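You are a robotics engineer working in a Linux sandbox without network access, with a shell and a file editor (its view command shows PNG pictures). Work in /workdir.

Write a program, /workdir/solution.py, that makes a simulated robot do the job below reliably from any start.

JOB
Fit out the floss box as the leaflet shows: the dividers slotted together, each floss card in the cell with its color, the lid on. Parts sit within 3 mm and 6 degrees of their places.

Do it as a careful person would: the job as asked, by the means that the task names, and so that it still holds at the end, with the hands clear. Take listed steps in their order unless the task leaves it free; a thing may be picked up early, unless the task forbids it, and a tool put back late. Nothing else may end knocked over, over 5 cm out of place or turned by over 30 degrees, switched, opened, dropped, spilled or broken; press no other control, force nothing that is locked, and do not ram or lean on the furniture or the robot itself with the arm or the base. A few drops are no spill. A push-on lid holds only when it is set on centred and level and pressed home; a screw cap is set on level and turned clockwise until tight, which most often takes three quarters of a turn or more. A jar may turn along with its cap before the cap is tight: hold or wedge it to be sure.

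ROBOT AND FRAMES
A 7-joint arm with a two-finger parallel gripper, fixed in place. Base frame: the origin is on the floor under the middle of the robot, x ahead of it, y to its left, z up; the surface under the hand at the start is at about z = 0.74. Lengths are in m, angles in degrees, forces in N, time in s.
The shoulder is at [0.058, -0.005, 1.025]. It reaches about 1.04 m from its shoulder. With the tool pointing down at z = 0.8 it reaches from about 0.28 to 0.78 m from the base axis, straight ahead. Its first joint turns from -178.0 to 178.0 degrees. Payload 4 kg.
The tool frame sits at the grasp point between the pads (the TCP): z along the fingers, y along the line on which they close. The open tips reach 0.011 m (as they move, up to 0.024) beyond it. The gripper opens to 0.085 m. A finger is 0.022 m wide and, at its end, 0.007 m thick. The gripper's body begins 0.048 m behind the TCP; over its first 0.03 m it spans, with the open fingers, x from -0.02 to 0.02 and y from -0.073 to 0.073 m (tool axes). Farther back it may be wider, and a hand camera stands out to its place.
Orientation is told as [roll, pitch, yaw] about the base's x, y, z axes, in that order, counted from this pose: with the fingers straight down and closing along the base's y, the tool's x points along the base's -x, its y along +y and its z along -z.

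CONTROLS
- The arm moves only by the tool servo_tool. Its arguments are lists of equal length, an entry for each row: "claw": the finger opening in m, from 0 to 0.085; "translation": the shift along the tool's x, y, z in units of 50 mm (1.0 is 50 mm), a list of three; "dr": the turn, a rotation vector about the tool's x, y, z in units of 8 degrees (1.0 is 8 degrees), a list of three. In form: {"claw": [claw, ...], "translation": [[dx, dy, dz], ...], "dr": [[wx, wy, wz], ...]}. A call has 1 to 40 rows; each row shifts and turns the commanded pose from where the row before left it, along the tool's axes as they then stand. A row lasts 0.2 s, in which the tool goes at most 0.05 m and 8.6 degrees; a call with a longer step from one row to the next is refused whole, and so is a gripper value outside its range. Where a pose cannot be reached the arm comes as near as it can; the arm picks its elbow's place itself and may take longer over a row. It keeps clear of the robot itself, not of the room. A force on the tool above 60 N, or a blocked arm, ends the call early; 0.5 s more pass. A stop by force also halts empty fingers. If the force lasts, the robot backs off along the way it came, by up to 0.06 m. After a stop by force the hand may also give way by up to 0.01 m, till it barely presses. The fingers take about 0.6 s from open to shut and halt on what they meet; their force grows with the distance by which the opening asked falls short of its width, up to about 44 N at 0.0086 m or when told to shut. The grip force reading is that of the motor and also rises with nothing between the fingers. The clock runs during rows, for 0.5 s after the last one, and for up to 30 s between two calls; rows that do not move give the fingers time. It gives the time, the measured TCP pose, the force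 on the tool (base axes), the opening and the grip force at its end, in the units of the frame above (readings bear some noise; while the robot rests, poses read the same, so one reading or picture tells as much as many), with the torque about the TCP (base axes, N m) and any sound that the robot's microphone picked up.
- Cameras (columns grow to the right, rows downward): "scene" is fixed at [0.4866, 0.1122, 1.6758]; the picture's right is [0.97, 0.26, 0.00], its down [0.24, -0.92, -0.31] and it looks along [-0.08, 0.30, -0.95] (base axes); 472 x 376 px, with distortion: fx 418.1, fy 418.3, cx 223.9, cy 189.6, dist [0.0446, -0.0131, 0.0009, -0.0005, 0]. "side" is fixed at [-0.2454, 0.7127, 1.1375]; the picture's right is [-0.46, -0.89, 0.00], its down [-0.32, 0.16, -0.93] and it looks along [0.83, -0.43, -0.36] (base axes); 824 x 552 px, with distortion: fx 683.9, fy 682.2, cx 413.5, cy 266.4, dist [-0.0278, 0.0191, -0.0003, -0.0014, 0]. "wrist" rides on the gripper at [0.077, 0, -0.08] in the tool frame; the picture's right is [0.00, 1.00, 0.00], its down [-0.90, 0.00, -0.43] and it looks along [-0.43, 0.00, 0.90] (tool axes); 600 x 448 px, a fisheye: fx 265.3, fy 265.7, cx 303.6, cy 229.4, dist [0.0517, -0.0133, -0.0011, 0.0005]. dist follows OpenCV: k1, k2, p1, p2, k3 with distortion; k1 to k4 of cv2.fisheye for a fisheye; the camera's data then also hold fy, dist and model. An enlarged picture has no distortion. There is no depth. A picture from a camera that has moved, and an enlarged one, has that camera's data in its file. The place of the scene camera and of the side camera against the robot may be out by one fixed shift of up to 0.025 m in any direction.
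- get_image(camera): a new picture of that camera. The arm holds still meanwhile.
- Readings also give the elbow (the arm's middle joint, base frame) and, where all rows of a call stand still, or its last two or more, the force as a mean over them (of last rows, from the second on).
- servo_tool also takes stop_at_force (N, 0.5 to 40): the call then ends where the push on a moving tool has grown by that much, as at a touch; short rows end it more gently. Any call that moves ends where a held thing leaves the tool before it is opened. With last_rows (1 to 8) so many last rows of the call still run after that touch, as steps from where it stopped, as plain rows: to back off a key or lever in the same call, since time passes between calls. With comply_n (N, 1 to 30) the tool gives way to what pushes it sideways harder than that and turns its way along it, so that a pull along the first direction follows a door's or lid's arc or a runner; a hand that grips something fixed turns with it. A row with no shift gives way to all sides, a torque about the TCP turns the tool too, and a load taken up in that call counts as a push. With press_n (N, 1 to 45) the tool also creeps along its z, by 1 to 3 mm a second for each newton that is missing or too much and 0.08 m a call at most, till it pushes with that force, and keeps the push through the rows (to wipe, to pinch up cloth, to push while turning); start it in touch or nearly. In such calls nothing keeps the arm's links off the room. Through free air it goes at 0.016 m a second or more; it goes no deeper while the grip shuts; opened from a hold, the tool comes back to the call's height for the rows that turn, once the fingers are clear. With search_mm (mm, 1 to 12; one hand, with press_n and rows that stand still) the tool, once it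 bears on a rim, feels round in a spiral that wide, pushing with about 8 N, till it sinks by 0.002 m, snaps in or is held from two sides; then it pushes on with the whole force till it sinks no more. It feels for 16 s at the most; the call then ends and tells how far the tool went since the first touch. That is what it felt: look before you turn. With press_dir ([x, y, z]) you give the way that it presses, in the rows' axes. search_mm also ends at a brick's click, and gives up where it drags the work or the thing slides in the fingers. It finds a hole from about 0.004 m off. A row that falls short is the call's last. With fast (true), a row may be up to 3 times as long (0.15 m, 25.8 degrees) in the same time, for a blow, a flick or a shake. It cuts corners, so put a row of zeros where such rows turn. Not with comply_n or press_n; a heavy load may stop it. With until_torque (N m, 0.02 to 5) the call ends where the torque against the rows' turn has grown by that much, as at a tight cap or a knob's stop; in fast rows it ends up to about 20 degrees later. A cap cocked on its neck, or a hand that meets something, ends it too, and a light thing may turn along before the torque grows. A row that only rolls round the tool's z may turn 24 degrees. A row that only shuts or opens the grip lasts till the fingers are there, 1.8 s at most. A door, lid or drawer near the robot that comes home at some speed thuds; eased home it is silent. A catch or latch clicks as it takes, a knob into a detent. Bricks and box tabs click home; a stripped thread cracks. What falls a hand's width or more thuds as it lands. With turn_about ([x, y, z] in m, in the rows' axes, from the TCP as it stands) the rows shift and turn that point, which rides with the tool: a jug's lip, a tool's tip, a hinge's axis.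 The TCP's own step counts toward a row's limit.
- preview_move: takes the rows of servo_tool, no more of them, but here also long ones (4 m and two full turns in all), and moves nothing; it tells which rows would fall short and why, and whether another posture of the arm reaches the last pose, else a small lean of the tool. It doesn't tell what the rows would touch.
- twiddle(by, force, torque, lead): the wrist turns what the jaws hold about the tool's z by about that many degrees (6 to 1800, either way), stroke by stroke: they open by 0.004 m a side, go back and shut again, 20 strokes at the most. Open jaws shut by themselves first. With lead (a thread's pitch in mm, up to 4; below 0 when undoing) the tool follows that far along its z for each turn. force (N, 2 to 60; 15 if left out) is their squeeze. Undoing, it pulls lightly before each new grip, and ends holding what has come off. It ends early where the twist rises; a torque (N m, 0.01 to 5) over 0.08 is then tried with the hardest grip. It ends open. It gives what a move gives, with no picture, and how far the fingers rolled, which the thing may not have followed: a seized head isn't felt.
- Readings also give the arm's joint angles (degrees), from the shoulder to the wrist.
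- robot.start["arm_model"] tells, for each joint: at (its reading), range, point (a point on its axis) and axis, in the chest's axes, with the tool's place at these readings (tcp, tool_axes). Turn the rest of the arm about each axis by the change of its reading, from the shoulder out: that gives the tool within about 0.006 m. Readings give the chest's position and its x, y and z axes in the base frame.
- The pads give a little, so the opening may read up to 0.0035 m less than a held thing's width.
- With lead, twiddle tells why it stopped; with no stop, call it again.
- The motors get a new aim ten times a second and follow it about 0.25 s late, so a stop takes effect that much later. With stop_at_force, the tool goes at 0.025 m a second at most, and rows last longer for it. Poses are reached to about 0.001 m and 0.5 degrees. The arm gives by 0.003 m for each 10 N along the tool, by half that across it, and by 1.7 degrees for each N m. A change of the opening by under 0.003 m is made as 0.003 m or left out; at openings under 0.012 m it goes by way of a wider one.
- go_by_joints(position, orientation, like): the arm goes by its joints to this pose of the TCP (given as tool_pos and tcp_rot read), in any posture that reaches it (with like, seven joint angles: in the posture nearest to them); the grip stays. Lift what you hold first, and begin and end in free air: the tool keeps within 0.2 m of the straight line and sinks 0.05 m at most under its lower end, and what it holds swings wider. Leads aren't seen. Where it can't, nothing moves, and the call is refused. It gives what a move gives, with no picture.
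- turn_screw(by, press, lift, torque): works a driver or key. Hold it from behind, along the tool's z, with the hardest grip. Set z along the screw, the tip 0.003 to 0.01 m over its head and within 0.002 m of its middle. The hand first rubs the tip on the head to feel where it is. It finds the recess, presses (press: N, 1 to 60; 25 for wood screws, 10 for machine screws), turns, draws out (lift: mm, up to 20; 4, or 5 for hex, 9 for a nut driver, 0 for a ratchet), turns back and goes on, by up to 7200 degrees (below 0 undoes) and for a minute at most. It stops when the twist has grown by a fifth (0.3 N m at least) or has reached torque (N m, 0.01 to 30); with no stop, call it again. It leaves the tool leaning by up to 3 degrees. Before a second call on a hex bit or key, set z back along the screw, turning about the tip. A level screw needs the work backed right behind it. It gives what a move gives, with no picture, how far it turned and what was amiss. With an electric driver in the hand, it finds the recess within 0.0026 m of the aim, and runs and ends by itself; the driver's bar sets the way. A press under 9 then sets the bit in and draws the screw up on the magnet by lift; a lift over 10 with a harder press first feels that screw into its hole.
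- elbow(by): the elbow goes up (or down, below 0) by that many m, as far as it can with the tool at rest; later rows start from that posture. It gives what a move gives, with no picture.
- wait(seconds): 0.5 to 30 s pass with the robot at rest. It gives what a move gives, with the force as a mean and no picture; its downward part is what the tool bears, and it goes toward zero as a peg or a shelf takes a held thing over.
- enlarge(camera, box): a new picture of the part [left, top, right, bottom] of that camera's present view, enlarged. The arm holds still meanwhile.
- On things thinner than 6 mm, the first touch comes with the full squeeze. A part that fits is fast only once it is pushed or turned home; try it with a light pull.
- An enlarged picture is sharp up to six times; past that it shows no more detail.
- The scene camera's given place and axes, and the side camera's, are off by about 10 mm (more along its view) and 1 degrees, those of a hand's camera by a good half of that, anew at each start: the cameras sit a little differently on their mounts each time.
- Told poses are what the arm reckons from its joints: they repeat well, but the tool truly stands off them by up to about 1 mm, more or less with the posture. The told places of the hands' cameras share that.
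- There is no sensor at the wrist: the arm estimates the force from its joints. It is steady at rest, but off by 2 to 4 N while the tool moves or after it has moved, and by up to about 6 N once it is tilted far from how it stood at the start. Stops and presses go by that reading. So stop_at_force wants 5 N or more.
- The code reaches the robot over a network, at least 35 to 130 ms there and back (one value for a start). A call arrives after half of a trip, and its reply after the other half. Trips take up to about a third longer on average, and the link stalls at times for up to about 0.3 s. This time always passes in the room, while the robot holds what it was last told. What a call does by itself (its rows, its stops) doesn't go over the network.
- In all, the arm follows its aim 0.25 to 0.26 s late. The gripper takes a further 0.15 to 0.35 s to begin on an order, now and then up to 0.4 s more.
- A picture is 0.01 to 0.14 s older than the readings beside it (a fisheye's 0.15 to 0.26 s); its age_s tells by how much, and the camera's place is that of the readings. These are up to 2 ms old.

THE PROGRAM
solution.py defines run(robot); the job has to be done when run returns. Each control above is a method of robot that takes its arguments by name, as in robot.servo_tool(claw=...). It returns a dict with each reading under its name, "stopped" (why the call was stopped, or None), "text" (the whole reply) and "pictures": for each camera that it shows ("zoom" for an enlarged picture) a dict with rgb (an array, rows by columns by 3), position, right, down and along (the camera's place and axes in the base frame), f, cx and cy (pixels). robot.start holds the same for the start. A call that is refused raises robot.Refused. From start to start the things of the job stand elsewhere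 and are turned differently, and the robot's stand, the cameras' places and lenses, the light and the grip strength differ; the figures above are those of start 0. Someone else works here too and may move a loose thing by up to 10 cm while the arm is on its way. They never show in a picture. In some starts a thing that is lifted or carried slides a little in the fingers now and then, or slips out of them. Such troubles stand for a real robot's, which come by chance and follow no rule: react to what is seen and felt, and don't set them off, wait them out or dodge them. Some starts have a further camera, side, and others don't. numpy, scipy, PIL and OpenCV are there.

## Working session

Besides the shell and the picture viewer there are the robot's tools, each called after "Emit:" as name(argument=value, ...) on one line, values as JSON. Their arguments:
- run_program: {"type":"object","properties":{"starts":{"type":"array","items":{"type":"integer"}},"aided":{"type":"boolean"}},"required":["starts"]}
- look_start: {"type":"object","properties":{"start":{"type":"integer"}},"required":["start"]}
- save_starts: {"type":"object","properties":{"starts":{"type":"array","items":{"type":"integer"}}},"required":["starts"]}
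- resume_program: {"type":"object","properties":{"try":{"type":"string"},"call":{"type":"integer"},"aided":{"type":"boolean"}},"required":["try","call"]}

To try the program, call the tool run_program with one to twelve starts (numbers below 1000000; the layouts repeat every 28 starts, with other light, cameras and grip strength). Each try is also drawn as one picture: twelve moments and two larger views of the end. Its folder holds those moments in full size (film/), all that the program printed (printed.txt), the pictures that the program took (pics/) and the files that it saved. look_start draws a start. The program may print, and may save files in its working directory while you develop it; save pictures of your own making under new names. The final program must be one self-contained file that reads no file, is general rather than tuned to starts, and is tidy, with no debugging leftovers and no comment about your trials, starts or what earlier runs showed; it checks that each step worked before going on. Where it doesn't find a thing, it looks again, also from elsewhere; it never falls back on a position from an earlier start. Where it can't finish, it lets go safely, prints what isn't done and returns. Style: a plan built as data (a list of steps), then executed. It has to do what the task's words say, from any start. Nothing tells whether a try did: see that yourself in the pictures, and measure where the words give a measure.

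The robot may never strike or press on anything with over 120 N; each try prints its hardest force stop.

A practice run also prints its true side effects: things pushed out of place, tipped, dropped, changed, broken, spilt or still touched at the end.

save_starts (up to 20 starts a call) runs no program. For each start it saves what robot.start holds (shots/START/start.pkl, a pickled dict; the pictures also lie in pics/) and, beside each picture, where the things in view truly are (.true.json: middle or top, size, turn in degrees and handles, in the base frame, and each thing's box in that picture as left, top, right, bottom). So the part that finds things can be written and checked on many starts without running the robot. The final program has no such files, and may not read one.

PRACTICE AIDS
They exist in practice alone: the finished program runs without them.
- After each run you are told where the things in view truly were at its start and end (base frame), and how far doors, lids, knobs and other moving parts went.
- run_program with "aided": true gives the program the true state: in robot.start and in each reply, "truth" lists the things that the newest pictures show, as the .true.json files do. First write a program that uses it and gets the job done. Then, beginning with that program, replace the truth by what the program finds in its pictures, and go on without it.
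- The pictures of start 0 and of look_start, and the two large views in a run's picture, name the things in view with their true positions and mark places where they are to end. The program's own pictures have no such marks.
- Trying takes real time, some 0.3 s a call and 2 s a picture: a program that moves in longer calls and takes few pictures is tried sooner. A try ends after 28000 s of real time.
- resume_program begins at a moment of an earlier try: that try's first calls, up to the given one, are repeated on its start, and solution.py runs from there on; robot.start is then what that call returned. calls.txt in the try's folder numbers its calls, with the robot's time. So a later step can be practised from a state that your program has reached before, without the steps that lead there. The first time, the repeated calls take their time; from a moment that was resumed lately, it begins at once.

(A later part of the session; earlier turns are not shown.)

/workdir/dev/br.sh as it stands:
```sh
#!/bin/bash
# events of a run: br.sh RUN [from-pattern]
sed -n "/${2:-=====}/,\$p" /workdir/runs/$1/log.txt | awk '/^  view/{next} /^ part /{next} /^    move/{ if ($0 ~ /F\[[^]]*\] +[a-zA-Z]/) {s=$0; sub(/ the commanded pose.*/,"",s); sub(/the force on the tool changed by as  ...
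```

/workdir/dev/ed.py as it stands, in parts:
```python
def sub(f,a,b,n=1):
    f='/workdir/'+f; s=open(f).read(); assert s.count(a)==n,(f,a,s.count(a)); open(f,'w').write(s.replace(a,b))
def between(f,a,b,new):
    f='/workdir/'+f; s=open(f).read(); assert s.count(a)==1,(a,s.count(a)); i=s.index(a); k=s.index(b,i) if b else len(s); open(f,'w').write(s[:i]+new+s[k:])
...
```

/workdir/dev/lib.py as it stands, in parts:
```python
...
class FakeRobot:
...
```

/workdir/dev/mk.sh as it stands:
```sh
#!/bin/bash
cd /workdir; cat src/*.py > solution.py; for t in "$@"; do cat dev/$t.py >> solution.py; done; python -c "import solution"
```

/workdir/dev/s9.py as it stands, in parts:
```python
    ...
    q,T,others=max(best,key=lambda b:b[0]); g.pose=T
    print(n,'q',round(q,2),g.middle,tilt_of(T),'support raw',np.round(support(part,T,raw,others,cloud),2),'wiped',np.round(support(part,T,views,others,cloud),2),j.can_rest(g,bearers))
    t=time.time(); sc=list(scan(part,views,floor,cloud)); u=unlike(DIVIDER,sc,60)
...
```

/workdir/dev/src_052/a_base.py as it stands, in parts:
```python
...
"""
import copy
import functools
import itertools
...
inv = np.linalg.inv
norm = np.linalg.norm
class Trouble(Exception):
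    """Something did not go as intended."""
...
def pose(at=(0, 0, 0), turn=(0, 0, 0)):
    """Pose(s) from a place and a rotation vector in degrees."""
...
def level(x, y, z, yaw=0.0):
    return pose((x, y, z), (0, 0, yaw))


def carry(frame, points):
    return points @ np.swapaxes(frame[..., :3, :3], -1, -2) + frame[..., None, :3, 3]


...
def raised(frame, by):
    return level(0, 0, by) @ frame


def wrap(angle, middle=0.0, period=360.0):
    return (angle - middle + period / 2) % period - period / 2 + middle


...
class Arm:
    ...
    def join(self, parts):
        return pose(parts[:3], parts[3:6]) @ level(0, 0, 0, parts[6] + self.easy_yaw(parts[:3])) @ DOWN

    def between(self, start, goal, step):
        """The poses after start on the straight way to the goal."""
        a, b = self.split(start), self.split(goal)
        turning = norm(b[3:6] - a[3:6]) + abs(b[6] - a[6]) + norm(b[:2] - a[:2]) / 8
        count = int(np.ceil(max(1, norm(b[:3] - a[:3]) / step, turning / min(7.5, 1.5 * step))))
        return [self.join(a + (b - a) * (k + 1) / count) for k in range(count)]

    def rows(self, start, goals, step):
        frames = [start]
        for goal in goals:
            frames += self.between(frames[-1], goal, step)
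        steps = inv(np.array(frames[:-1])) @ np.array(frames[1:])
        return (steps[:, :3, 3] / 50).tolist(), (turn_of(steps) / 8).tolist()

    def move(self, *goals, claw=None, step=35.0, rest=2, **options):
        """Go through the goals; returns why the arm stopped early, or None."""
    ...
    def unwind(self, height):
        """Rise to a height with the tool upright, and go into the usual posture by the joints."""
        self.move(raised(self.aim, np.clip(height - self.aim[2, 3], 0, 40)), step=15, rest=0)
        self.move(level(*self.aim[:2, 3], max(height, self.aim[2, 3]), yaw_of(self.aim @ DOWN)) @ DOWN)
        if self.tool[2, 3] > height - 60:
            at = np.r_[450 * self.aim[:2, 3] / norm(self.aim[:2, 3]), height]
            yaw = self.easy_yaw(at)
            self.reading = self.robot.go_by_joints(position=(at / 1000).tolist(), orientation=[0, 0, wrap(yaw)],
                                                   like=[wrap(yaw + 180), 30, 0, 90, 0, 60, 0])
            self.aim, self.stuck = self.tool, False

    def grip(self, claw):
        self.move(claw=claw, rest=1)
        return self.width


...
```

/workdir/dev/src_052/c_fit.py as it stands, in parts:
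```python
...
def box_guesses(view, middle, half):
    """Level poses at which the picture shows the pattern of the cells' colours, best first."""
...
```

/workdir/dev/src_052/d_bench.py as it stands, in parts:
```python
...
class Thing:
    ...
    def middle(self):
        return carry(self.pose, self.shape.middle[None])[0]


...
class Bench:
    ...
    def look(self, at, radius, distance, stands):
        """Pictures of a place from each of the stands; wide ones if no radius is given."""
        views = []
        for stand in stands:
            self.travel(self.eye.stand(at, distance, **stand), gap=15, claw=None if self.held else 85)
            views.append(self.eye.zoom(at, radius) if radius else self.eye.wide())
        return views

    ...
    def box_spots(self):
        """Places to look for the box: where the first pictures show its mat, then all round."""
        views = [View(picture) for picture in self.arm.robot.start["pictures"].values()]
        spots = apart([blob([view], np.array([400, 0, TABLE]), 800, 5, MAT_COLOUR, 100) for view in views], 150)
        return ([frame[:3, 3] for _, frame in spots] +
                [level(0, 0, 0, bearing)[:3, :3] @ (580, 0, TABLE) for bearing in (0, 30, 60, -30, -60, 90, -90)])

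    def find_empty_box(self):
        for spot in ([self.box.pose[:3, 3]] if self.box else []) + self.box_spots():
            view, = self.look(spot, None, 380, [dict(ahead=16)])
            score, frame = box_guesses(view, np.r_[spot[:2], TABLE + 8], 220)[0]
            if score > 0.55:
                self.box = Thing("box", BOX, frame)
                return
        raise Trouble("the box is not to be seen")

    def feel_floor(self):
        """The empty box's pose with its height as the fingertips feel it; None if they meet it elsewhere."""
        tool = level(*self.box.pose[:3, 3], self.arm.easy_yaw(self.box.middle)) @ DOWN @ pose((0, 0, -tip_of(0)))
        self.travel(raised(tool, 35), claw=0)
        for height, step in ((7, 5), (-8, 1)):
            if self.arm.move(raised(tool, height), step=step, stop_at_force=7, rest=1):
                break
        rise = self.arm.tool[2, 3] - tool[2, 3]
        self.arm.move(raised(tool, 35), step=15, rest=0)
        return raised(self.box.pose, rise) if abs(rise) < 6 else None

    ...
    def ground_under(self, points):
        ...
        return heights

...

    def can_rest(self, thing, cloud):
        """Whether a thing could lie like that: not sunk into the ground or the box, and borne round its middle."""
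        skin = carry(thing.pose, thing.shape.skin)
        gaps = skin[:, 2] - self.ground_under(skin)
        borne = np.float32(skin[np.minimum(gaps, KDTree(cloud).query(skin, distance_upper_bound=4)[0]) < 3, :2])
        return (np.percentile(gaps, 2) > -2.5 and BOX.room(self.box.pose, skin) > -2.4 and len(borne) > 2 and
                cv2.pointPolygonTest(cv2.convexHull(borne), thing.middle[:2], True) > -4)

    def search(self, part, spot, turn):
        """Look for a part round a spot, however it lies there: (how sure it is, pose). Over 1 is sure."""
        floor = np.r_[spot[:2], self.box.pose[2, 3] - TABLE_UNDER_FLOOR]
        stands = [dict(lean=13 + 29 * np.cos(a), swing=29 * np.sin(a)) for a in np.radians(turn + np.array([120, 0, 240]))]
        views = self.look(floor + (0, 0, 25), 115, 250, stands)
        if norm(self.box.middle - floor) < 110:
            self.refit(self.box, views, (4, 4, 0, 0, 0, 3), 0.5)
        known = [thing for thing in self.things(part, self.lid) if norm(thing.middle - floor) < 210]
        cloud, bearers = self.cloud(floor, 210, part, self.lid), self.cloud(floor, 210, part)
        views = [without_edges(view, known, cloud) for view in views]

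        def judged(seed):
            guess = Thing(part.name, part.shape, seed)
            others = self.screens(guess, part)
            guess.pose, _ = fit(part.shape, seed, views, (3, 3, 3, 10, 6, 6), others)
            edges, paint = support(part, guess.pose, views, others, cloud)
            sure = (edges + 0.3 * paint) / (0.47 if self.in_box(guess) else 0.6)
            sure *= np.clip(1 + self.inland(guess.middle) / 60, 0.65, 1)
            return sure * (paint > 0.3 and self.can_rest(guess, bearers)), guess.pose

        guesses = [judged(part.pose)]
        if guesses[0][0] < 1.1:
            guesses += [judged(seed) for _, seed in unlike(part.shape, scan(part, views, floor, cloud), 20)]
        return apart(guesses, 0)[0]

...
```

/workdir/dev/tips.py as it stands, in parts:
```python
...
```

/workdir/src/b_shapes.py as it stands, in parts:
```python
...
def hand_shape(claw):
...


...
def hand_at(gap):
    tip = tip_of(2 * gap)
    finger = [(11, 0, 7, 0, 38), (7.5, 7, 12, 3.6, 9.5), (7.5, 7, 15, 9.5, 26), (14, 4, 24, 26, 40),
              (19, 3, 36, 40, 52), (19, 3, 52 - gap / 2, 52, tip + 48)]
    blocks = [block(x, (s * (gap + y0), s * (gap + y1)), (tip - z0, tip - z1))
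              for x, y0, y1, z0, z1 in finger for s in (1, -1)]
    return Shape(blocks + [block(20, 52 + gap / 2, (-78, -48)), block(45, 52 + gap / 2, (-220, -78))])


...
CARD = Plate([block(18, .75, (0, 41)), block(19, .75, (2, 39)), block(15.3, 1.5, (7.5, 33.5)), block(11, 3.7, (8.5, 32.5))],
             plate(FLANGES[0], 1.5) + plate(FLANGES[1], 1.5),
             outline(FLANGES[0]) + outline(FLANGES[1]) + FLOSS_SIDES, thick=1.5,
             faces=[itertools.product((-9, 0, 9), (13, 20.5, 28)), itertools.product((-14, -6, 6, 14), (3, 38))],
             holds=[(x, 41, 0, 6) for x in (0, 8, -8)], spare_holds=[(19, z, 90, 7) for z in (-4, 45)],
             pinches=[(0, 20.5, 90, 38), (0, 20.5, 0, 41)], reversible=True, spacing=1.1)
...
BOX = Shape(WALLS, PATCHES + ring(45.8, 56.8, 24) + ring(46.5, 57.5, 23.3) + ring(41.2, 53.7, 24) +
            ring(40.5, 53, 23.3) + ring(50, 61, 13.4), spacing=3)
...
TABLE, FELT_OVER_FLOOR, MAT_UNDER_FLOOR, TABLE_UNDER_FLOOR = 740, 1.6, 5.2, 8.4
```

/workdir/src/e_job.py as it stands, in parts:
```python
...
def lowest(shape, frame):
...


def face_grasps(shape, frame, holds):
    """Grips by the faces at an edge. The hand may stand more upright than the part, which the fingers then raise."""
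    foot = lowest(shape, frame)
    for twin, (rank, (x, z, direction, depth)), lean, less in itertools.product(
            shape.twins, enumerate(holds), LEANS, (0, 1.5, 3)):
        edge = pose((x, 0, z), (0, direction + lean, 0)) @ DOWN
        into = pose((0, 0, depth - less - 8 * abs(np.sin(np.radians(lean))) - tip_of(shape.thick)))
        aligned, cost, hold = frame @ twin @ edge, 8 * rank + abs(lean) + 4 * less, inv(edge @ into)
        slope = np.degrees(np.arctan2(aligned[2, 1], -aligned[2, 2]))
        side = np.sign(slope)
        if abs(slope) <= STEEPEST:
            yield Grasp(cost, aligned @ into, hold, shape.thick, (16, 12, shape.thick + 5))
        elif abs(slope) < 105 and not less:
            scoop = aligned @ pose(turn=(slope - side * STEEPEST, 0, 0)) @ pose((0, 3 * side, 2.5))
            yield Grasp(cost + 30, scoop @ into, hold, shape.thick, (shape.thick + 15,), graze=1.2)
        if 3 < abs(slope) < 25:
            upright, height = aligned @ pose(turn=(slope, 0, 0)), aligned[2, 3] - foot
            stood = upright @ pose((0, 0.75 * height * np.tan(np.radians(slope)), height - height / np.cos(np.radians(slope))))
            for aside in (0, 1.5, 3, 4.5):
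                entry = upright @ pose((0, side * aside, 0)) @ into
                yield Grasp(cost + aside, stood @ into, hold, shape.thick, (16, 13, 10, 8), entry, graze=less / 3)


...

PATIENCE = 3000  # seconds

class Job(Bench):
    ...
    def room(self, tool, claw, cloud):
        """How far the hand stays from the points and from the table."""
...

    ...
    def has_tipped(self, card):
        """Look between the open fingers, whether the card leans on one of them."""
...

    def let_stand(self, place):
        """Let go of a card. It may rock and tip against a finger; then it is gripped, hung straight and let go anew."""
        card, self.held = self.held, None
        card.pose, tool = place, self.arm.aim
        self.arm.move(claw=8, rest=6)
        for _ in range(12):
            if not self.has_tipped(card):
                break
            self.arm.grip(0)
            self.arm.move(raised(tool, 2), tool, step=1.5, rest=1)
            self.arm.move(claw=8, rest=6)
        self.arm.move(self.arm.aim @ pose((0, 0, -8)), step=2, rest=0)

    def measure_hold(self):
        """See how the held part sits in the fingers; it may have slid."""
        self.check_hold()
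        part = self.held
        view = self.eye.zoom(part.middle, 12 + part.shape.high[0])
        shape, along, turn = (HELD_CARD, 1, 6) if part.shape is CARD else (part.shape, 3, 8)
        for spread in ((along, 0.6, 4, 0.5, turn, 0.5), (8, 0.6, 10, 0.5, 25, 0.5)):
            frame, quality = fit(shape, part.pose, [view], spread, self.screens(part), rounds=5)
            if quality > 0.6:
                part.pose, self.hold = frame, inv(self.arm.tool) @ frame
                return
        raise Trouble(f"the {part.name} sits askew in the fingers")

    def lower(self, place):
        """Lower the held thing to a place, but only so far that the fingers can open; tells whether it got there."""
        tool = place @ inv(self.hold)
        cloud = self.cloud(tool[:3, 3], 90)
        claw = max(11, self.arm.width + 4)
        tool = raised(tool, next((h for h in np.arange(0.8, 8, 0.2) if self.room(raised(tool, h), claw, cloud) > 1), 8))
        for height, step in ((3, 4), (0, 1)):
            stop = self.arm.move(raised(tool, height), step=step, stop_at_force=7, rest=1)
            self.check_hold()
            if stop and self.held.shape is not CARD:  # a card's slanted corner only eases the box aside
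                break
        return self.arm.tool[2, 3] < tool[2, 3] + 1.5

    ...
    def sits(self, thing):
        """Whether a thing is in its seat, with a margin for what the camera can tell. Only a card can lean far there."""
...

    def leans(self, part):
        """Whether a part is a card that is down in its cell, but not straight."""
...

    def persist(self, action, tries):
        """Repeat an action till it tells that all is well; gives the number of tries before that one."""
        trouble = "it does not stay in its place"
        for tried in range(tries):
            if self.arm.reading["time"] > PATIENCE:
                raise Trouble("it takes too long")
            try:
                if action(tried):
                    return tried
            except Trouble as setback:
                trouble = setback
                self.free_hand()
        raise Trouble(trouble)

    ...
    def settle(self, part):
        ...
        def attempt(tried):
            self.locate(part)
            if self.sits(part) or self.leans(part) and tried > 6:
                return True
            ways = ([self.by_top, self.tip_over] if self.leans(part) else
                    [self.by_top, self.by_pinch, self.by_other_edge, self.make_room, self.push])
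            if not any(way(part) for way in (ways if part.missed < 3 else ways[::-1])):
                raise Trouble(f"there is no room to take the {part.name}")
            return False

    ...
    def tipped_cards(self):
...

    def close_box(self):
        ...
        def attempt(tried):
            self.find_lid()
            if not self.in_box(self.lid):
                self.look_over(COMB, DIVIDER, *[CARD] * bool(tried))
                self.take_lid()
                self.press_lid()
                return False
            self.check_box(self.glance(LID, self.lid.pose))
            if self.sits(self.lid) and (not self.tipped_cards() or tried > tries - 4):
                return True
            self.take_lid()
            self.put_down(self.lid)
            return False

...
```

View /workdir/dev/a.png

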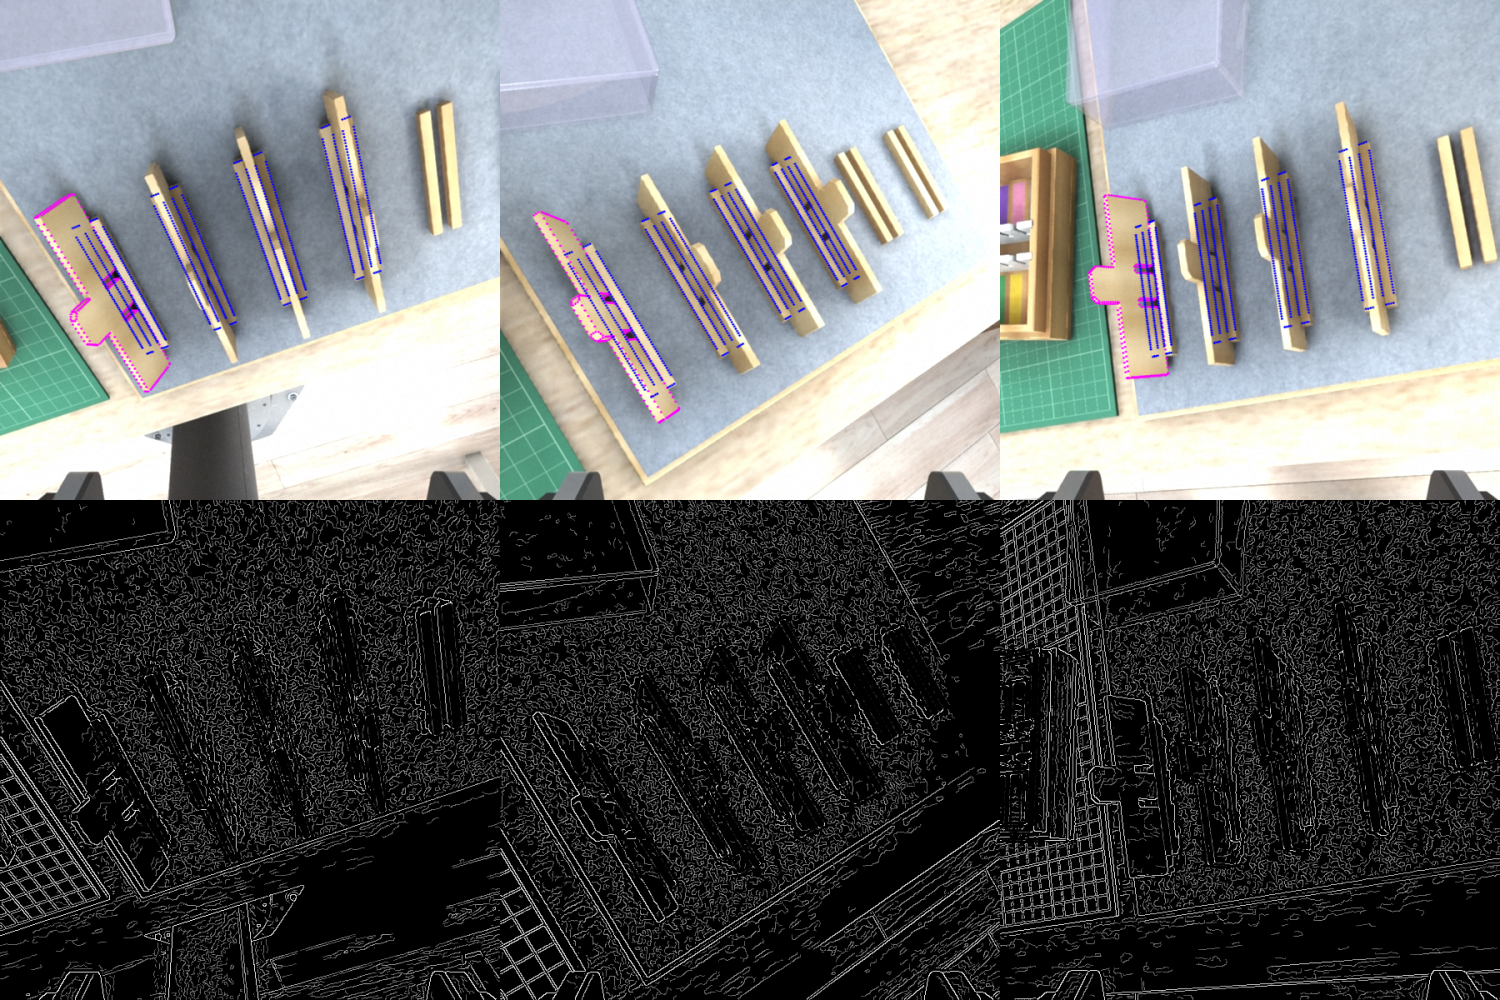

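```bash
cd /workdir && nproc; sort -k2 -n dev/mem.txt | tail -2; tail -2 dev/mem.txt; cat runs/0{47,52,57}*/log.txt | grep "^  tipped" | python -c "
import sys,re,numpy as np
d={}
for l in sys.stdin:
    m=re.search(r' .(\d)/([\d.]+)/(\d+) ',l)
    if m: t=min(int(m[3]),180-int(m[3])); d.setdefault(min(t,12),[]).append((float(m[2]),int(m[1])))
for t in sorted(d): a=np.array(d[t]); print(t,len(a),np.percentile(a[:,0],[0,5,25,50,75,95,100]).round(2),a[:,1].mean().round(2))
"; cat dev/ed.py
```

```text
2
16:47:09 2964 4.91
16:48:29 3231 5.07
17:36:32 382 0.21
17:36:52 383 0.15
0 301 [0.23 0.29 0.41 0.48 0.56 0.64 0.73] 0.21
1 3 [0.25 0.26 0.29 0.33 0.4  0.46 0.47] 0.33
2 27 [0.29 0.35 0.4  0.46 0.55 0.68 0.73] 0.37
3 83 [0.25 0.29 0.37 0.41 0.5  0.61 0.73] 0.86
4 230 [0.2  0.27 0.33 0.38 0.46 0.53 0.73] 0.99
5 208 [0.22 0.27 0.33 0.39 0.43 0.52 0.61] 0.97
6 83 [0.21 0.26 0.3  0.33 0.4  0.42 0.47] 0.99
7 60 [0.22 0.24 0.29 0.32 0.41 0.52 0.53] 0.98
8 32 [0.11 0.18 0.24 0.3  0.47 0.53 0.53] 1.0
9 23 [0.09 0.09 0.24 0.3  0.4  0.5  0.5 ] 1.0
10 11 [0.22 0.22 0.24 0.26 0.27 0.3  0.31] 1.0
11 28 [0.21 0.21 0.22 0.24 0.28 0.33 0.34] 1.0
12 118 [0.04 0.04 0.07 0.08 0.11 0.21 0.34] 0.98
def sub(f,a,b,n=1):
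    f='/workdir/'+f; s=open(f).read(); assert s.count(a)==n,(f,a,s.count(a)); open(f,'w').write(s.replace(a,b))
def between(f,a,b,new):
    f='/workdir/'+f; s=open(f).read(); assert s.count(a)==1,(a,s.count(a)); i=s.index(a); k=s.index(b,i) if b else len(s); open(f,'w').write(s[:i]+new+s[k:])
A,B,C,D,E,F='src/a_base.py src/b_shapes.py src/c_fit.py src/d_bench.py src/e_job.py src/f_plan.py'.split()
```

```bash
cd /workdir && cp -r src dev/src_057 && python - <<'E'
exec(open('dev/ed.py').read())
sub(B,"(7.5, 7, 12, 3.6, 9.5)","(7.5, 7, 12, 5.6, 9.5)")
sub(E,"8 * rank + abs(lean) + 4 * less, inv(edge @ into)","8 * rank + abs(lean) + 4 * less ** 2, inv(edge @ into)")
between(E,"    def let_stand(","    def measure_hold(",'''    def let_stand(self, place):
        """Let go of a card. It may rock and tip against a finger; then it is gripped, hung straight and let go anew."""
        card, self.held = self.held, None
        card.pose, top = place, carry(place, CARD.middle[None])[0, 2] + CARD.height / 2
        above = lowest(hand_shape(8), self.arm.aim) - top
        tool = self.roomy(raised(self.arm.aim, -6 - above), 8, card)
        self.arm.grip(8)
        self.arm.move(tool, step=1.5, rest=4)
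        for _ in range(8 if lowest(hand_shape(8), tool) < top - 3.5 else 0):
            if not self.has_tipped(card):
                break
            caught = self.arm.grip(0) > 0.7
            if caught:
                self.arm.move(raised(tool, 2), tool, step=1.5, rest=1)
            self.arm.move(claw=8, rest=6)
            if not caught:
                break
        self.arm.move(self.arm.aim @ pose((0, 0, -8)), step=2, rest=0)

''')
between(E,"    def lower(self","        for height, step in ((3, 4)",'''    def roomy(self, tool, claw, *without):
        """The tool's pose raised a little, and so far that the fingers can open."""
        cloud = self.cloud(tool[:3, 3], 90, *without)
        return raised(tool, next((h for h in np.arange(0.8, 8, 0.2) if self.room(raised(tool, h), claw, cloud) > 0.8), 8))

    def lower(self, place):
        """Lower the held thing to a place, as far as the fingers have room; tells whether it got there."""
        tool = self.roomy(place @ inv(self.hold), max(11, self.arm.width + 4))
''')
sub(E,"PATIENCE = 3000  # seconds","FUSS, PATIENCE = 1600, 2500  # seconds after which leaning cards are left as they are, and the work as well")
sub(E,"if self.sits(part) or self.leans(part) and tried > 6:","if self.sits(part) or self.leans(part) and (tried > 6 or self.arm.reading[\"time\"] > FUSS):")
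sub(E,"(not self.tipped_cards() or tried > tries - 4)","(not self.tipped_cards() or tried > tries - 4 or self.arm.reading[\"time\"] > FUSS)")
sub(E,"            except Trouble as setback:","            except (Trouble, self.arm.robot.Refused) as setback:")
between(D,"    def find_empty_box(","    def feel_floor(",'''    def find_empty_box(self):
        """Find the box by its colours; a wall may hide some, so a faint likeness is looked at from above."""
        for spot in ([self.box.pose[:3, 3]] if self.box else []) + self.box_spots():
            for distance, stand in ((380, dict(ahead=16)), (280, dict(lean=0))):
                view, = self.look(spot, None, distance, [stand])
                score, frame = box_guesses(view, np.r_[spot[:2], TABLE + 8], 220)[0]
                if score > 0.58:
                    self.box = Thing("box", BOX, frame)
                    return
                if score < 0.43:
                    break
                spot = frame[:3, 3]
        raise Trouble("the box is not to be seen")

''')
sub(D,"(0, 30, 60, -30, -60, 90, -90)","(0, 45, 90, 25, -25, -60, -90, -30)")
between(A,"        turning = norm(b[3:6]","        count = int",'''        turning = norm(b[3:6] - a[3:6]) + abs(b[6] - a[6]) + 60 * norm(b[:2] - a[:2]) / norm((a + b)[:2] / 2 - self.shoulder[:2])
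''')
between(D,"    def can_rest(","    def search(",'''    def can_rest(self, thing, cloud):
        """Whether a thing could lie like that: not sunk in, and borne round its middle or wedged between rails."""
        skin = carry(thing.pose, thing.shape.skin)
        gaps = skin[:, 2] - self.ground_under(skin)
        borne = np.float32(skin[np.minimum(gaps, KDTree(cloud).query(skin, distance_upper_bound=4)[0]) < 3, :2])
        overhang = 16 if any(rails.shape.room(rails.pose, skin) < 1 for rails in self.rails) else 4
        return (np.percentile(gaps, 2) > -2.5 and BOX.room(self.box.pose, skin) > -2.4 and len(borne) > 2 and
                cv2.pointPolygonTest(cv2.convexHull(borne), thing.middle[:2], True) > -overhang)

''')
E
sed -i "s/'support raw'/'raw'/" dev/s9.py; cat > dev/b2.py <<'E'
exec(open('/workdir/dev/lib.py').read())
a=Job(FakeRobot()).arm; rng=np.random.default_rng(0); worst=[0,0]; n0=n1=0
for k in range(1500):
    P=[level(0,0,0,rng.uniform(-90,90))[:3,:3]@(rng.uniform(330,800),0,rng.uniform(780,1100)) for _ in(0,1)]
    if abs(np.arctan2(*P[0][1::-1])-np.arctan2(*P[1][1::-1]))>2.3: continue
    F=[a.join(np.r_[p,rng.uniform(-30,30,2)*(k%2),0,rng.uniform(-150,150)*(k%3>0)]) for p in P]
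    s,t=a.rows(F[0],[F[1]],35); worst=np.maximum(worst,[norm(s,axis=1).max()*50,norm(t,axis=1).max()*8])
print(worst)
E
python dev/b2.py; python dev/s9.py | grep " q "
```

```text
[35.   10.93]
31 q 0.88 [527.99 301.5  770.67] 30.237952038514877 raw [0.55 0.56] wiped [0.38 0.56] True
34 q 0.9 [527.97 301.42 770.68] 30.753529990982457 raw [0.57 0.54] wiped [0.4  0.54] True
52 q 0.86 [528.32 301.63 770.52] 29.9380956361909 raw [0.56 0.69] wiped [0.54 0.69] True
```

```bash
cd /workdir && python - <<'E'
exec(open('dev/ed.py').read())
between(A,"        turning = norm(b[3:6]","        count = int",'''        nearest = norm(np.linspace(a[:2], b[:2]) - self.shoulder[:2], axis=1).min() + 1
        turning = norm(b[3:6] - a[3:6]) + abs(b[6] - a[6]) + np.degrees(norm(b[:2] - a[:2]) / nearest)
''')
sub(A,'''            self.reading = self.robot.go_by_joints(position=(at / 1000).tolist(), orientation=[0, 0, wrap(yaw)],
                                                   like=[wrap(yaw + 180), 30, 0, 90, 0, 60, 0])
''','''            with contextlib.suppress(self.robot.Refused):
                self.reading = self.robot.go_by_joints(position=(at / 1000).tolist(), orientation=[0, 0, wrap(yaw)],
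                                                       like=[wrap(yaw + 180), 30, 0, 90, 0, 60, 0])
''')
sub(A,"import copy\n","import contextlib\nimport copy\n")
E
python dev/b2.py; dev/mk.sh tail
```

```text
[35.    7.54]
```

Emit:
run_program(starts=[29,31,32,33,34,36], aided=true)

```text
start 29: the program ran to its end; ended at 990 s after 623 calls; force stops 0; side effects: none; picture: runs/059_start29/film.png
truly, at the start (base frame, m): floss box middle [0.581, 0.299, 0.758], turned -136.0 degrees; comb strip middle [0.692, 0.002, 0.762], turned 44.0 degrees; comb strip middle [0.721, -0.028, 0.762], turned 44.0 degrees; tab divider middle [0.573, 0.124, 0.769], turned -46.0 degrees; tab divider middle [0.603, 0.094, 0.769], turned -46.0 degrees; tab divider middle [0.632, 0.064, 0.769], turned -46.0 degrees; tab divider middle [0.661, 0.034, 0.769], turned -46.0 degrees; floss card middle [0.408, 0.462, 0.77], turned -45.0 degrees; floss card middle [0.308, 0.427, 0.77], turned -45.0 degrees; floss card middle [0.473, 0.397, 0.77], turned -45.0 degrees; floss card middle [0.343, 0.527, 0.77], turned -45.0 degrees; floss card middle [0.373, 0.362, 0.77], turned -45.0 degrees; floss card middle [0.34, 0.395, 0.77], turned -45.0 degrees; floss card middle [0.44, 0.43, 0.77], turned -45.0 degrees; floss card middle [0.406, 0.33, 0.77], turned -45.0 degrees; floss card middle [0.375, 0.495, 0.77], turned -45.0 degrees
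truly, at the end (base frame, m): floss box middle [0.58, 0.298, 0.758], turned -136.0 degrees; comb strip middle [0.573, 0.305, 0.76], turned 44.0 degrees; comb strip middle [0.587, 0.291, 0.76], turned 44.0 degrees; tab divider middle [0.598, 0.316, 0.767], turned -136.0 degrees; tab divider middle [0.585, 0.304, 0.767], turned -136.0 degrees; tab divider middle [0.574, 0.292, 0.767], turned -136.0 degrees; tab divider middle [0.561, 0.28, 0.767], turned -136.0 degrees; floss card middle [0.627, 0.298, 0.769], turned -136.0 degrees; floss card middle [0.614, 0.287, 0.769], turned -136.0 degrees; floss card middle [0.602, 0.275, 0.769], turned -136.0 degrees; floss card middle [0.59, 0.263, 0.769], turned -136.0 degrees; floss card middle [0.579, 0.252, 0.769], turned -136.0 degrees; floss card middle [0.581, 0.346, 0.769], turned -135.0 degrees; floss card middle [0.569, 0.334, 0.769], turned -135.0 degrees; floss card middle [0.556, 0.321, 0.769], turned -136.0 degrees; floss card middle [0.545, 0.311, 0.769], turned -136.0 degrees
The floss box is fitted out and closed.

start 31: the program ran to its end; ended at 752 s after 561 calls; force stops 0; side effects: none; picture: runs/059_start31/film.png
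truly, at the start (base frame, m): floss box middle [0.48, 0.404, 0.758], turned 117.0 degrees; comb strip middle [0.654, 0.18, 0.762], turned 45.0 degrees; comb strip middle [0.684, 0.15, 0.762], turned 45.0 degrees; tab divider middle [0.534, 0.3, 0.769], turned -45.0 degrees; tab divider middle [0.564, 0.27, 0.769], turned -45.0 degrees; tab divider middle [0.594, 0.241, 0.769], turned -45.0 degrees; tab divider middle [0.623, 0.211, 0.769], turned -45.0 degrees; floss card middle [0.372, 0.639, 0.77], turned -45.0 degrees; floss card middle [0.273, 0.604, 0.77], turned -45.0 degrees; floss card middle [0.437, 0.574, 0.77], turned -45.0 degrees; floss card middle [0.307, 0.704, 0.77], turned -45.0 degrees; floss card middle [0.338, 0.539, 0.77], turned -45.0 degrees; floss card middle [0.305, 0.572, 0.77], turned -45.0 degrees; floss card middle [0.405, 0.606, 0.77], turned -45.0 degrees; floss card middle [0.37, 0.507, 0.77], turned -45.0 degrees; floss card middle [0.34, 0.671, 0.77], turned -45.0 degrees
truly, at the end (base frame, m): floss box middle [0.481, 0.403, 0.758], turned 119.0 degrees; comb strip middle [0.472, 0.398, 0.76], turned 119.0 degrees; comb strip middle [0.49, 0.408, 0.76], turned 119.0 degrees; tab divider middle [0.469, 0.425, 0.767], turned -61.0 degrees; tab divider middle [0.477, 0.41, 0.767], turned -61.0 degrees; tab divider middle [0.485, 0.396, 0.767], turned -60.0 degrees; tab divider middle [0.494, 0.381, 0.767], turned -60.0 degrees; floss card middle [0.469, 0.357, 0.769], turned -60.0 degrees; floss card middle [0.461, 0.372, 0.769], turned -60.0 degrees; floss card middle [0.453, 0.388, 0.769], turned -60.0 degrees; floss card middle [0.445, 0.401, 0.769], turned -60.0 degrees; floss card middle [0.437, 0.417, 0.769], turned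 -60.0 degrees; floss card middle [0.526, 0.389, 0.769], turned -60.0 degrees; floss card middle [0.517, 0.404, 0.769], turned -60.0 degrees; floss card middle [0.51, 0.419, 0.769], turned -60.0 degrees; floss card middle [0.502, 0.433, 0.769], turned -60.0 degrees
The floss box is fitted out and closed.

start 32: the program ran to its end; ended at 706 s after 536 calls; force stops 0; side effects: none; picture: runs/059_start32/film.png
truly, at the start (base frame, m): floss box middle [0.488, 0.416, 0.758], turned 124.0 degrees; comb strip middle [0.655, 0.176, 0.762], turned 46.0 degrees; comb strip middle [0.685, 0.146, 0.762], turned 46.0 degrees; tab divider middle [0.533, 0.294, 0.769], turned -44.0 degrees; tab divider middle [0.563, 0.265, 0.769], turned -44.0 degrees; tab divider middle [0.593, 0.236, 0.769], turned -44.0 degrees; tab divider middle [0.624, 0.206, 0.769], turned -44.0 degrees; floss card middle [0.372, 0.639, 0.77], turned -45.0 degrees; floss card middle [0.273, 0.604, 0.77], turned -45.0 degrees; floss card middle [0.437, 0.574, 0.77], turned -45.0 degrees; floss card middle [0.307, 0.704, 0.77], turned -45.0 degrees; floss card middle [0.338, 0.539, 0.77], turned -45.0 degrees; floss card middle [0.305, 0.572, 0.77], turned -45.0 degrees; floss card middle [0.405, 0.606, 0.77], turned -45.0 degrees; floss card middle [0.37, 0.507, 0.77], turned -45.0 degrees; floss card middle [0.34, 0.671, 0.77], turned -45.0 degrees
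truly, at the end (base frame, m): floss box middle [0.49, 0.415, 0.758], turned 125.0 degrees; comb strip middle [0.481, 0.409, 0.76], turned 124.0 degrees; comb strip middle [0.498, 0.42, 0.76], turned 124.0 degrees; tab divider middle [0.475, 0.435, 0.767], turned -56.0 degrees; tab divider middle [0.485, 0.421, 0.767], turned -56.0 degrees; tab divider middle [0.494, 0.408, 0.767], turned -56.0 degrees; tab divider middle [0.504, 0.394, 0.767], turned -56.0 degrees; floss card middle [0.483, 0.368, 0.769], turned -55.0 degrees; floss card middle [0.473, 0.382, 0.769], turned -55.0 degrees; floss card middle [0.464, 0.396, 0.769], turned -55.0 degrees; floss card middle [0.454, 0.41, 0.769], turned -55.0 degrees; floss card middle [0.444, 0.424, 0.769], turned -55.0 degrees; floss card middle [0.536, 0.405, 0.769], turned -55.0 degrees; floss card middle [0.526, 0.419, 0.769], turned -55.0 degrees; floss card middle [0.517, 0.434, 0.769], turned -55.0 degrees; floss card middle [0.506, 0.448, 0.769], turned -55.0 degrees
The floss box is fitted out and closed.

start 33: the program ran to its end; ended at 1066 s after 771 calls; force stops 0; side effects: none; picture: runs/059_start33/film.png
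truly, at the start (base frame, m): floss box middle [0.541, 0.343, 0.758], turned -45.0 degrees; comb strip middle [0.687, 0.07, 0.762], turned 44.0 degrees; comb strip middle [0.717, 0.04, 0.762], turned 44.0 degrees; tab divider middle [0.568, 0.191, 0.769], turned -46.0 degrees; tab divider middle [0.597, 0.161, 0.769], turned -46.0 degrees; tab divider middle [0.627, 0.131, 0.769], turned -46.0 degrees; tab divider middle [0.656, 0.101, 0.769], turned -46.0 degrees; floss card middle [0.408, 0.533, 0.77], turned -45.0 degrees; floss card middle [0.308, 0.498, 0.77], turned -45.0 degrees; floss card middle [0.473, 0.468, 0.77], turned -45.0 degrees; floss card middle [0.343, 0.598, 0.77], turned -45.0 degrees; floss card middle [0.373, 0.433, 0.77], turned -45.0 degrees; floss card middle [0.34, 0.466, 0.77], turned -45.0 degrees; floss card middle [0.44, 0.5, 0.77], turned -45.0 degrees; floss card middle [0.406, 0.401, 0.77], turned -45.0 degrees; floss card middle [0.375, 0.565, 0.77], turned -45.0 degrees
truly, at the end (base frame, m): floss box middle [0.54, 0.342, 0.758], turned -44.0 degrees; comb strip middle [0.547, 0.349, 0.76], turned -44.0 degrees; comb strip middle [0.533, 0.334, 0.76], turned -44.0 degrees; tab divider middle [0.522, 0.359, 0.767], turned -44.0 degrees; tab divider middle [0.534, 0.347, 0.767], turned -44.0 degrees; tab divider middle [0.546, 0.336, 0.767], turned -44.0 degrees; tab divider middle [0.558, 0.324, 0.767], turned -44.0 degrees; floss card middle [0.538, 0.389, 0.769], turned -44.0 degrees; floss card middle [0.55, 0.377, 0.769], turned -44.0 degrees; floss card middle [0.563, 0.365, 0.769], turned -44.0 degrees; floss card middle [0.576, 0.352, 0.769], turned -44.0 degrees; floss card middle [0.587, 0.341, 0.769], turned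 -44.0 degrees; floss card middle [0.493, 0.342, 0.769], turned -44.0 degrees; floss card middle [0.505, 0.33, 0.769], turned -44.0 degrees; floss card middle [0.518, 0.318, 0.769], turned -44.0 degrees; floss card middle [0.529, 0.306, 0.769], turned -44.0 degrees
The floss box is fitted out and closed.

start 34: the program ran to its end; ended at 809 s after 581 calls; force stops 0; side effects: none; picture: runs/059_start34/film.png
truly, at the start (base frame, m): floss box middle [0.551, 0.339, 0.758], turned 132.0 degrees; comb strip middle [0.725, 0.109, 0.762], turned 45.0 degrees; comb strip middle [0.755, 0.08, 0.762], turned 45.0 degrees; tab divider middle [0.605, 0.229, 0.769], turned -45.0 degrees; tab divider middle [0.635, 0.2, 0.769], turned -45.0 degrees; tab divider middle [0.664, 0.17, 0.769], turned -45.0 degrees; tab divider middle [0.694, 0.14, 0.769], turned -45.0 degrees; floss card middle [0.443, 0.568, 0.77], turned -45.0 degrees; floss card middle [0.343, 0.534, 0.77], turned -45.0 degrees; floss card middle [0.508, 0.503, 0.77], turned -45.0 degrees; floss card middle [0.378, 0.633, 0.77], turned -45.0 degrees; floss card middle [0.408, 0.468, 0.77], turned -45.0 degrees; floss card middle [0.376, 0.501, 0.77], turned -45.0 degrees; floss card middle [0.476, 0.536, 0.77], turned -45.0 degrees; floss card middle [0.441, 0.436, 0.77], turned -45.0 degrees; floss card middle [0.41, 0.601, 0.77], turned -45.0 degrees
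truly, at the end (base frame, m): floss box middle [0.551, 0.339, 0.758], turned 133.0 degrees; comb strip middle [0.559, 0.346, 0.76], turned -47.0 degrees; comb strip middle [0.544, 0.332, 0.76], turned -47.0 degrees; tab divider middle [0.534, 0.358, 0.767], turned -47.0 degrees; tab divider middle [0.546, 0.345, 0.767], turned -48.0 degrees; tab divider middle [0.557, 0.333, 0.767], turned -48.0 degrees; tab divider middle [0.569, 0.32, 0.767], turned -47.0 degrees; floss card middle [0.55, 0.292, 0.769], turned -47.0 degrees; floss card middle [0.539, 0.304, 0.769], turned -47.0 degrees; floss card middle [0.527, 0.316, 0.769], turned -47.0 degrees; floss card middle [0.516, 0.33, 0.769], turned -47.0 degrees; floss card middle [0.505, 0.343, 0.769], turned -47.0 degrees; floss card middle [0.599, 0.336, 0.769], turned -47.0 degrees; floss card middle [0.587, 0.349, 0.769], turned -47.0 degrees; floss card middle [0.575, 0.361, 0.769], turned -47.0 degrees; floss card middle [0.563, 0.374, 0.769], turned -47.0 degrees
The floss box is fitted out and closed.

start 36: the program ran to its end; ended at 784 s after 584 calls; force stops 0; side effects: none; picture: runs/059_start36/film.png
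truly, at the start (base frame, m): floss box middle [0.506, 0.449, 0.758], turned -45.0 degrees; comb strip middle [0.654, 0.18, 0.762], turned 45.0 degrees; comb strip middle [0.684, 0.15, 0.762], turned 45.0 degrees; tab divider middle [0.534, 0.3, 0.769], turned -45.0 degrees; tab divider middle [0.564, 0.27, 0.769], turned -45.0 degrees; tab divider middle [0.594, 0.241, 0.769], turned -45.0 degrees; tab divider middle [0.623, 0.211, 0.769], turned -45.0 degrees; floss card middle [0.372, 0.639, 0.77], turned -45.0 degrees; floss card middle [0.273, 0.604, 0.77], turned -45.0 degrees; floss card middle [0.437, 0.574, 0.77], turned -45.0 degrees; floss card middle [0.307, 0.704, 0.77], turned -45.0 degrees; floss card middle [0.338, 0.539, 0.77], turned -45.0 degrees; floss card middle [0.305, 0.572, 0.77], turned -45.0 degrees; floss card middle [0.405, 0.606, 0.77], turned -45.0 degrees; floss card middle [0.37, 0.507, 0.77], turned -45.0 degrees; floss card middle [0.34, 0.671, 0.77], turned -45.0 degrees
truly, at the end (base frame, m): floss box middle [0.504, 0.45, 0.758], turned -45.0 degrees; comb strip middle [0.511, 0.457, 0.76], turned 135.0 degrees; comb strip middle [0.497, 0.443, 0.76], turned 135.0 degrees; tab divider middle [0.486, 0.468, 0.767], turned -45.0 degrees; tab divider middle [0.498, 0.456, 0.767], turned -46.0 degrees; tab divider middle [0.51, 0.443, 0.767], turned -45.0 degrees; tab divider middle [0.522, 0.432, 0.767], turned -45.0 degrees; floss card middle [0.504, 0.497, 0.769], turned -46.0 degrees; floss card middle [0.515, 0.486, 0.769], turned -45.0 degrees; floss card middle [0.528, 0.473, 0.769], turned -46.0 degrees; floss card middle [0.54, 0.461, 0.769], turned -45.0 degrees; floss card middle [0.552, 0.449, 0.769], turned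 -45.0 degrees; floss card middle [0.457, 0.452, 0.769], turned -45.0 degrees; floss card middle [0.469, 0.439, 0.769], turned -45.0 degrees; floss card middle [0.481, 0.428, 0.769], turned -45.0 degrees; floss card middle [0.493, 0.415, 0.769], turned -45.0 degrees
The floss box is fitted out and closed.
```

```bash
cd /workdir && cp -r src dev/src_059; python dev/tips.py 059 | cut -c1-300; for s in 29 31 32 33 34 36; do echo "== $s"; dev/br.sh 059_start$s | grep -vE "^===|^ (felt|box|lid )|tipped|TILT|lid hold|UNWIND|move c1[0-9] " | cut -c1-125 | head -16; done
```

```text
059_start29 free 9 pin:x5o0>0 pin:x7x8x7x7x7x3x6o0>0
059_start31 free 7 red:x4x4o0>0 gre:x4o0>0 tea:x4x5x4o0>0 yel:x8x6x6x6x3x3x3o0>0 gre:x5x5o0>0
059_start32 free 5 red:x4o0>0 yel:x5x4x4o0>0 tea:x5x4o0>0 gre:x3x3o0>0 bla:x4x4o0>0 blu:xxxo>0
059_start33 free 7 yel:x5x5o0>0 ora:x5o0>0 red:x5o0>0 yel:x6x3x3x5x5x4o0>0 ora:x6o0>0 pur:x5o0>0 gre:x3o0>0
059_start34 free 7 ora:x4x4o0>0 yel:x5o0>0 gre:x4x4o0>0 pur:x5x5o0>0 blu:xxo>0 red:x2x5o0>0 pin:x5o0>0
059_start36 free 8 blu:xo>0 pin:x4o0>0 gre:x5x5x5o0>0 red:x4x5o0>0 ora:x7x8x8x8x7x8x8x7>12
== 29
 take comb strip w4 lean 1 cost 2 claw 16 scoop False
 move c179 t296.8 [428.8 446.2 854.3] [  0.    0.1   0.  -14.3] e[-198.   147.3    1.5] w0.0 j[-11  72   9  62 -20] F[0.7, 0.
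TROUBLE the red card slipped out
 search red card 6 v60 at [428.9 446.4] 0.97 0.41/0.57* 0.41/0.54 0.36/0.59 0.32/0.52 [411.4 461.4 791.1] y46.9 t173.0 ERR[-0
 search red card 6 v63 at [428.9 446.4] 1.06 0.45/0.61* 0.45/0.61 0.40/0.46 0.32/0.56 [411.2 461.4 790.9] y47.8 t175.7 ERR[ 0
 take red card w1.5 lean 4 cost 0 claw 16 scoop False
 move c201 t347.8 [420.7 454.6 855.5] [  3.    2.9   0.  -10.2] e[-206.2  155.7    2.7] w0.0 j[ -9  73   3  61 -11] F[-0.9, -
TROUBLE the red card slipped out
 search red card 6 v66 at [418.9 456.8] 0.97 0.40/0.60* 0.33/0.39 0.29/0.52 0.23/0.57 [412.5 461.3 790.6] y48.0 t171.6 ERR[-0
 search red card 6 v69 at [418.9 456.8] 1.03 0.42/0.66* 0.41/0.66 0.34/0.51 0.30/0.58 [412.6 461.2 791.3] y48.3 t173.9 ERR[-0
 take red card w1.5 lean 6 cost 0 claw 16 scoop False
 move c303 t513.2 [374.7 361.6 855.1] [ 0.1  0.1  0.  -4.5] e[-203.3  110.3    0.8] w0.0 j[-5 96  3 49 -7] F[1.2, -1.1, 1.9] 
TROUBLE the teal card slipped out
 search teal card 10 v96 at [374.9 362. ] 0.84 0.34/0.57* 0.35/0.52 0.33/0.47 0.27/0.53 [372.5 362.5 749.2] y45.2 t0.1 ERR[-0
 search teal card 10 v99 at [374.9 362. ] 0.97 0.40/0.61* 0.40/0.55 0.42/0.44 0.37/0.52 [373.5 362.7 790.2] y159.9 t179.8 ERR
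 search teal card 10 v102 at [484.9 362. ] 0.95 0.44/0.42* 0.39/0.50 0.39/0.43 0.36/0.46 [372.7 362.7 790.8] y37.7 t171.5 ERR
== 31
 take comb strip w4 lean 1 cost 1 claw 16 scoop False
 move c92 t159.8 [467.5 423.8 814.5] [  0.4  -1.2   0.  -18.1] e[ 0.2 -0.3  8.2] w3.9 j[ -1  74   1  55 -19] F[0.1, -1.1, 0.6
 SINK failed
 take tab divider w4 lean 1 cost 1 claw 16 scoop False
 take red card w1.5 lean 6 cost 7 claw 16 scoop False
 take green card w1.5 lean 12 cost 13 claw 16 scoop False
 take yellow card w1.5 lean 2 cost 40 claw 6.5 scoop False
 take green card w1.5 lean 0 cost 37 claw 10 scoop True
 take purple card w1.5 lean 6 cost 7 claw 16 scoop False
 take lid w19 lean 12 cost 13 claw 36 scoop False
 move c531 t718.9 [481.4 398.  826.8] [12.3  0.2  0.  46.7] e[ 0.2  0.5 12.7] w20.0 j[-15  84   1  44  50] F[0.8, -2.5, 0.1] 
  read green card v173 False q0.21 [-0.  1.  0.] [0. 0. 1.] ERR[-0.3 -0.3  0. ] ty-60.0 tt0
  read grey card v178 False q0.21 [0. 0. 0.] [0. 0. 0.] ERR[1.2 0.1 0. ] ty-60.0 tt0
END cpu 53
== 32
 take comb strip w4 lean 1 cost 1 claw 16 scoop False
 take comb strip w4 lean 1 cost 1 claw 16 scoop False
 take red card w1.5 lean 6 cost 7 claw 16 scoop False
 take green card w1.5 lean 12 cost 13 claw 16 scoop False
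 take green card w1.5 lean 0 cost 32 claw 8 scoop True
 take pink card w1.5 lean 1 cost 0 claw 16 scoop False
 take purple card w1.5 lean 6 cost 7 claw 16 scoop False
 take lid w19 lean 6 cost 6 claw 36 scoop False
 move c501 t666.5 [488.2 413.  825.8] [  3.8  -5.2   0.  -10.2] e[ 0.2  0.5 12.5] w20.1 j[ 9 79 -8 49 -4] F[-1.3, -1.6, 1.1] 
  read orange card v163 False q0.17 [0. 0. 0.] [ 0.  0. -0.] ERR[-0.1 -0.1  0.1] ty-55.0 tt0
  read yellow card v164 False q0.14 [-0.   0.3  0. ] [ 0.  0. -0.] ERR[-0.8 -0.2  0.1] ty-55.0 tt0
  read green card v165 False q0.13 [0. 1. 0.] [ 0.  0. -0.] ERR[-0.3 -1.1  0.1] ty-55.0 tt0
  read pink card v171 False q0.21 [ 0.  -0.3  0. ] [0. 0. 0.] ERR[-0.5 -0.5  0.1] ty-55.0 tt0
  read black card v171 False q0.21 [0.  0.5 0. ] [ 0.  0. -0.] ERR[ 0.4 -0.   0.1] ty-55.0 tt0
  read grey card v172 False q0.17 [-0.  -0.3  0. ] [ 0.  0. -0.] ERR[0.2 0.5 0.1] ty-55.0 tt0
END cpu 49
== 33
 take comb strip w4 lean 1 cost 1 claw 16 scoop False
 take tab divider w4 lean 1 cost 1 claw 16 scoop False
 take tab divider w4 lean 1 cost 1 claw 16 scoop False
 take tab divider w4 lean 1 cost 1 claw 16 scoop False
 take yellow card w1.5 lean 0 cost 32 claw 8 scoop True
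 take green card w1.5 lean 0 cost 26 claw 8 scoop True
 take orange card w1.5 lean 0 cost 32 claw 8 scoop True
 take grey card w1.5 lean 0 cost 30 claw 8 scoop True
 take lid w19 lean 12 cost 13 claw 36 scoop False
 move c567 t796.5 [536.3 339.6 825.2] [  3.3 -11.3   0.  -20.1] e[ 0.5  0.4 12.7] w20.0 j[ 19  88 -15  39 -10] F[-0.6, 0.7, 2
 take lid w19 lean 3 cost 0 claw 36 scoop False
 put_down lid call 579
 move c581 t825.0 [669.9 251.7 808.9] [-0.2  0.1  0.   0.1] e[ 0.7 -0.7  6.8] w19.3 j[ 20  51 -19  71  10] F[-0.7, 0.2, 2.4] 
TROUBLE the fingers missed the lid
 move c673 t935.7 [539.5 341.3 826.3] [  0.    0.2   0.  -19.9] e[-0.7 -0.8 12.6] w20.0 j[ 33  72 -29  64   0] F[0.9, 0.3, 2.
 put_down lid call 688
== 34
 take comb strip w4 lean 1 cost 1 claw 16 scoop False
 take tab divider w4 lean 1 cost 1 claw 16 scoop False
 take green card w1.5 lean 6 cost 7 claw 16 scoop False
 take red card w1.5 lean 4 cost 9 claw 6.5 scoop False
 take red card w1.5 lean 6 cost 7 claw 12 scoop False
 take pink card w1.5 lean 0 cost 30 claw 10 scoop True
 take grey card w1.5 lean 0 cost 26 claw 8 scoop True
 take lid w19 lean 12 cost 12 claw 36 scoop False
 move c551 t774.0 [547.6 335.7 825.1] [ 8.2 -8.9  0.   7.6] e[ 0.4  0.6 12.5] w19.9 j[ 14  88 -18  39  23] F[1.8, -0.4, -0.4]
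END cpu 56
== 36
 move c28 t62.3 [649.1 284.5 892.2] [27.1 -5.9  0.   8. ] e[-0.9 -1.2 -2.2] w85.2 j[-24  72  -8  48  22] F[-0.1, 0.0, -1.2] i
 move c47 t92.5 [512.9 456.  809.8] [ 0.3  0.4  0.  89.2] e[-0.2  0.7 16.6] w4.1 j[-26  56  23  68  78] F[-0.8, -1.6, -1.2] s
 SINK failed
 take tab divider w4 lean 1 cost 0 claw 16 scoop False
 take green card w1.5 lean 12 cost 13 claw 16 scoop False
 take red card w1.5 lean 6 cost 7 claw 16 scoop False
 take purple card w1.5 lean 6 cost 7 claw 16 scoop False
 take red card w1.5 lean 4 cost 9 claw 6.5 scoop False
 take orange card w1.5 lean 0 cost 30 claw 8 scoop True
 take orange card w1.5 lean 0 cost 40 claw 8 scoop True
 take lid w19 lean 6 cost 7 claw 36 scoop False
 move c554 t750.6 [502.4 447.8 826.7] [  3.1  -5.1   0.  -16.1] e[-0.2  0.4 12.4] w19.2 j[  3  69  -1  54 -16] F[0.2, -1.0, 0
  read pink card v183 False q0.22 [-0.  1.  0.] [0. 0. 0.] ERR[ 0.6 -0.9  0.4] ty-45.0 tt0
END cpu 56
```

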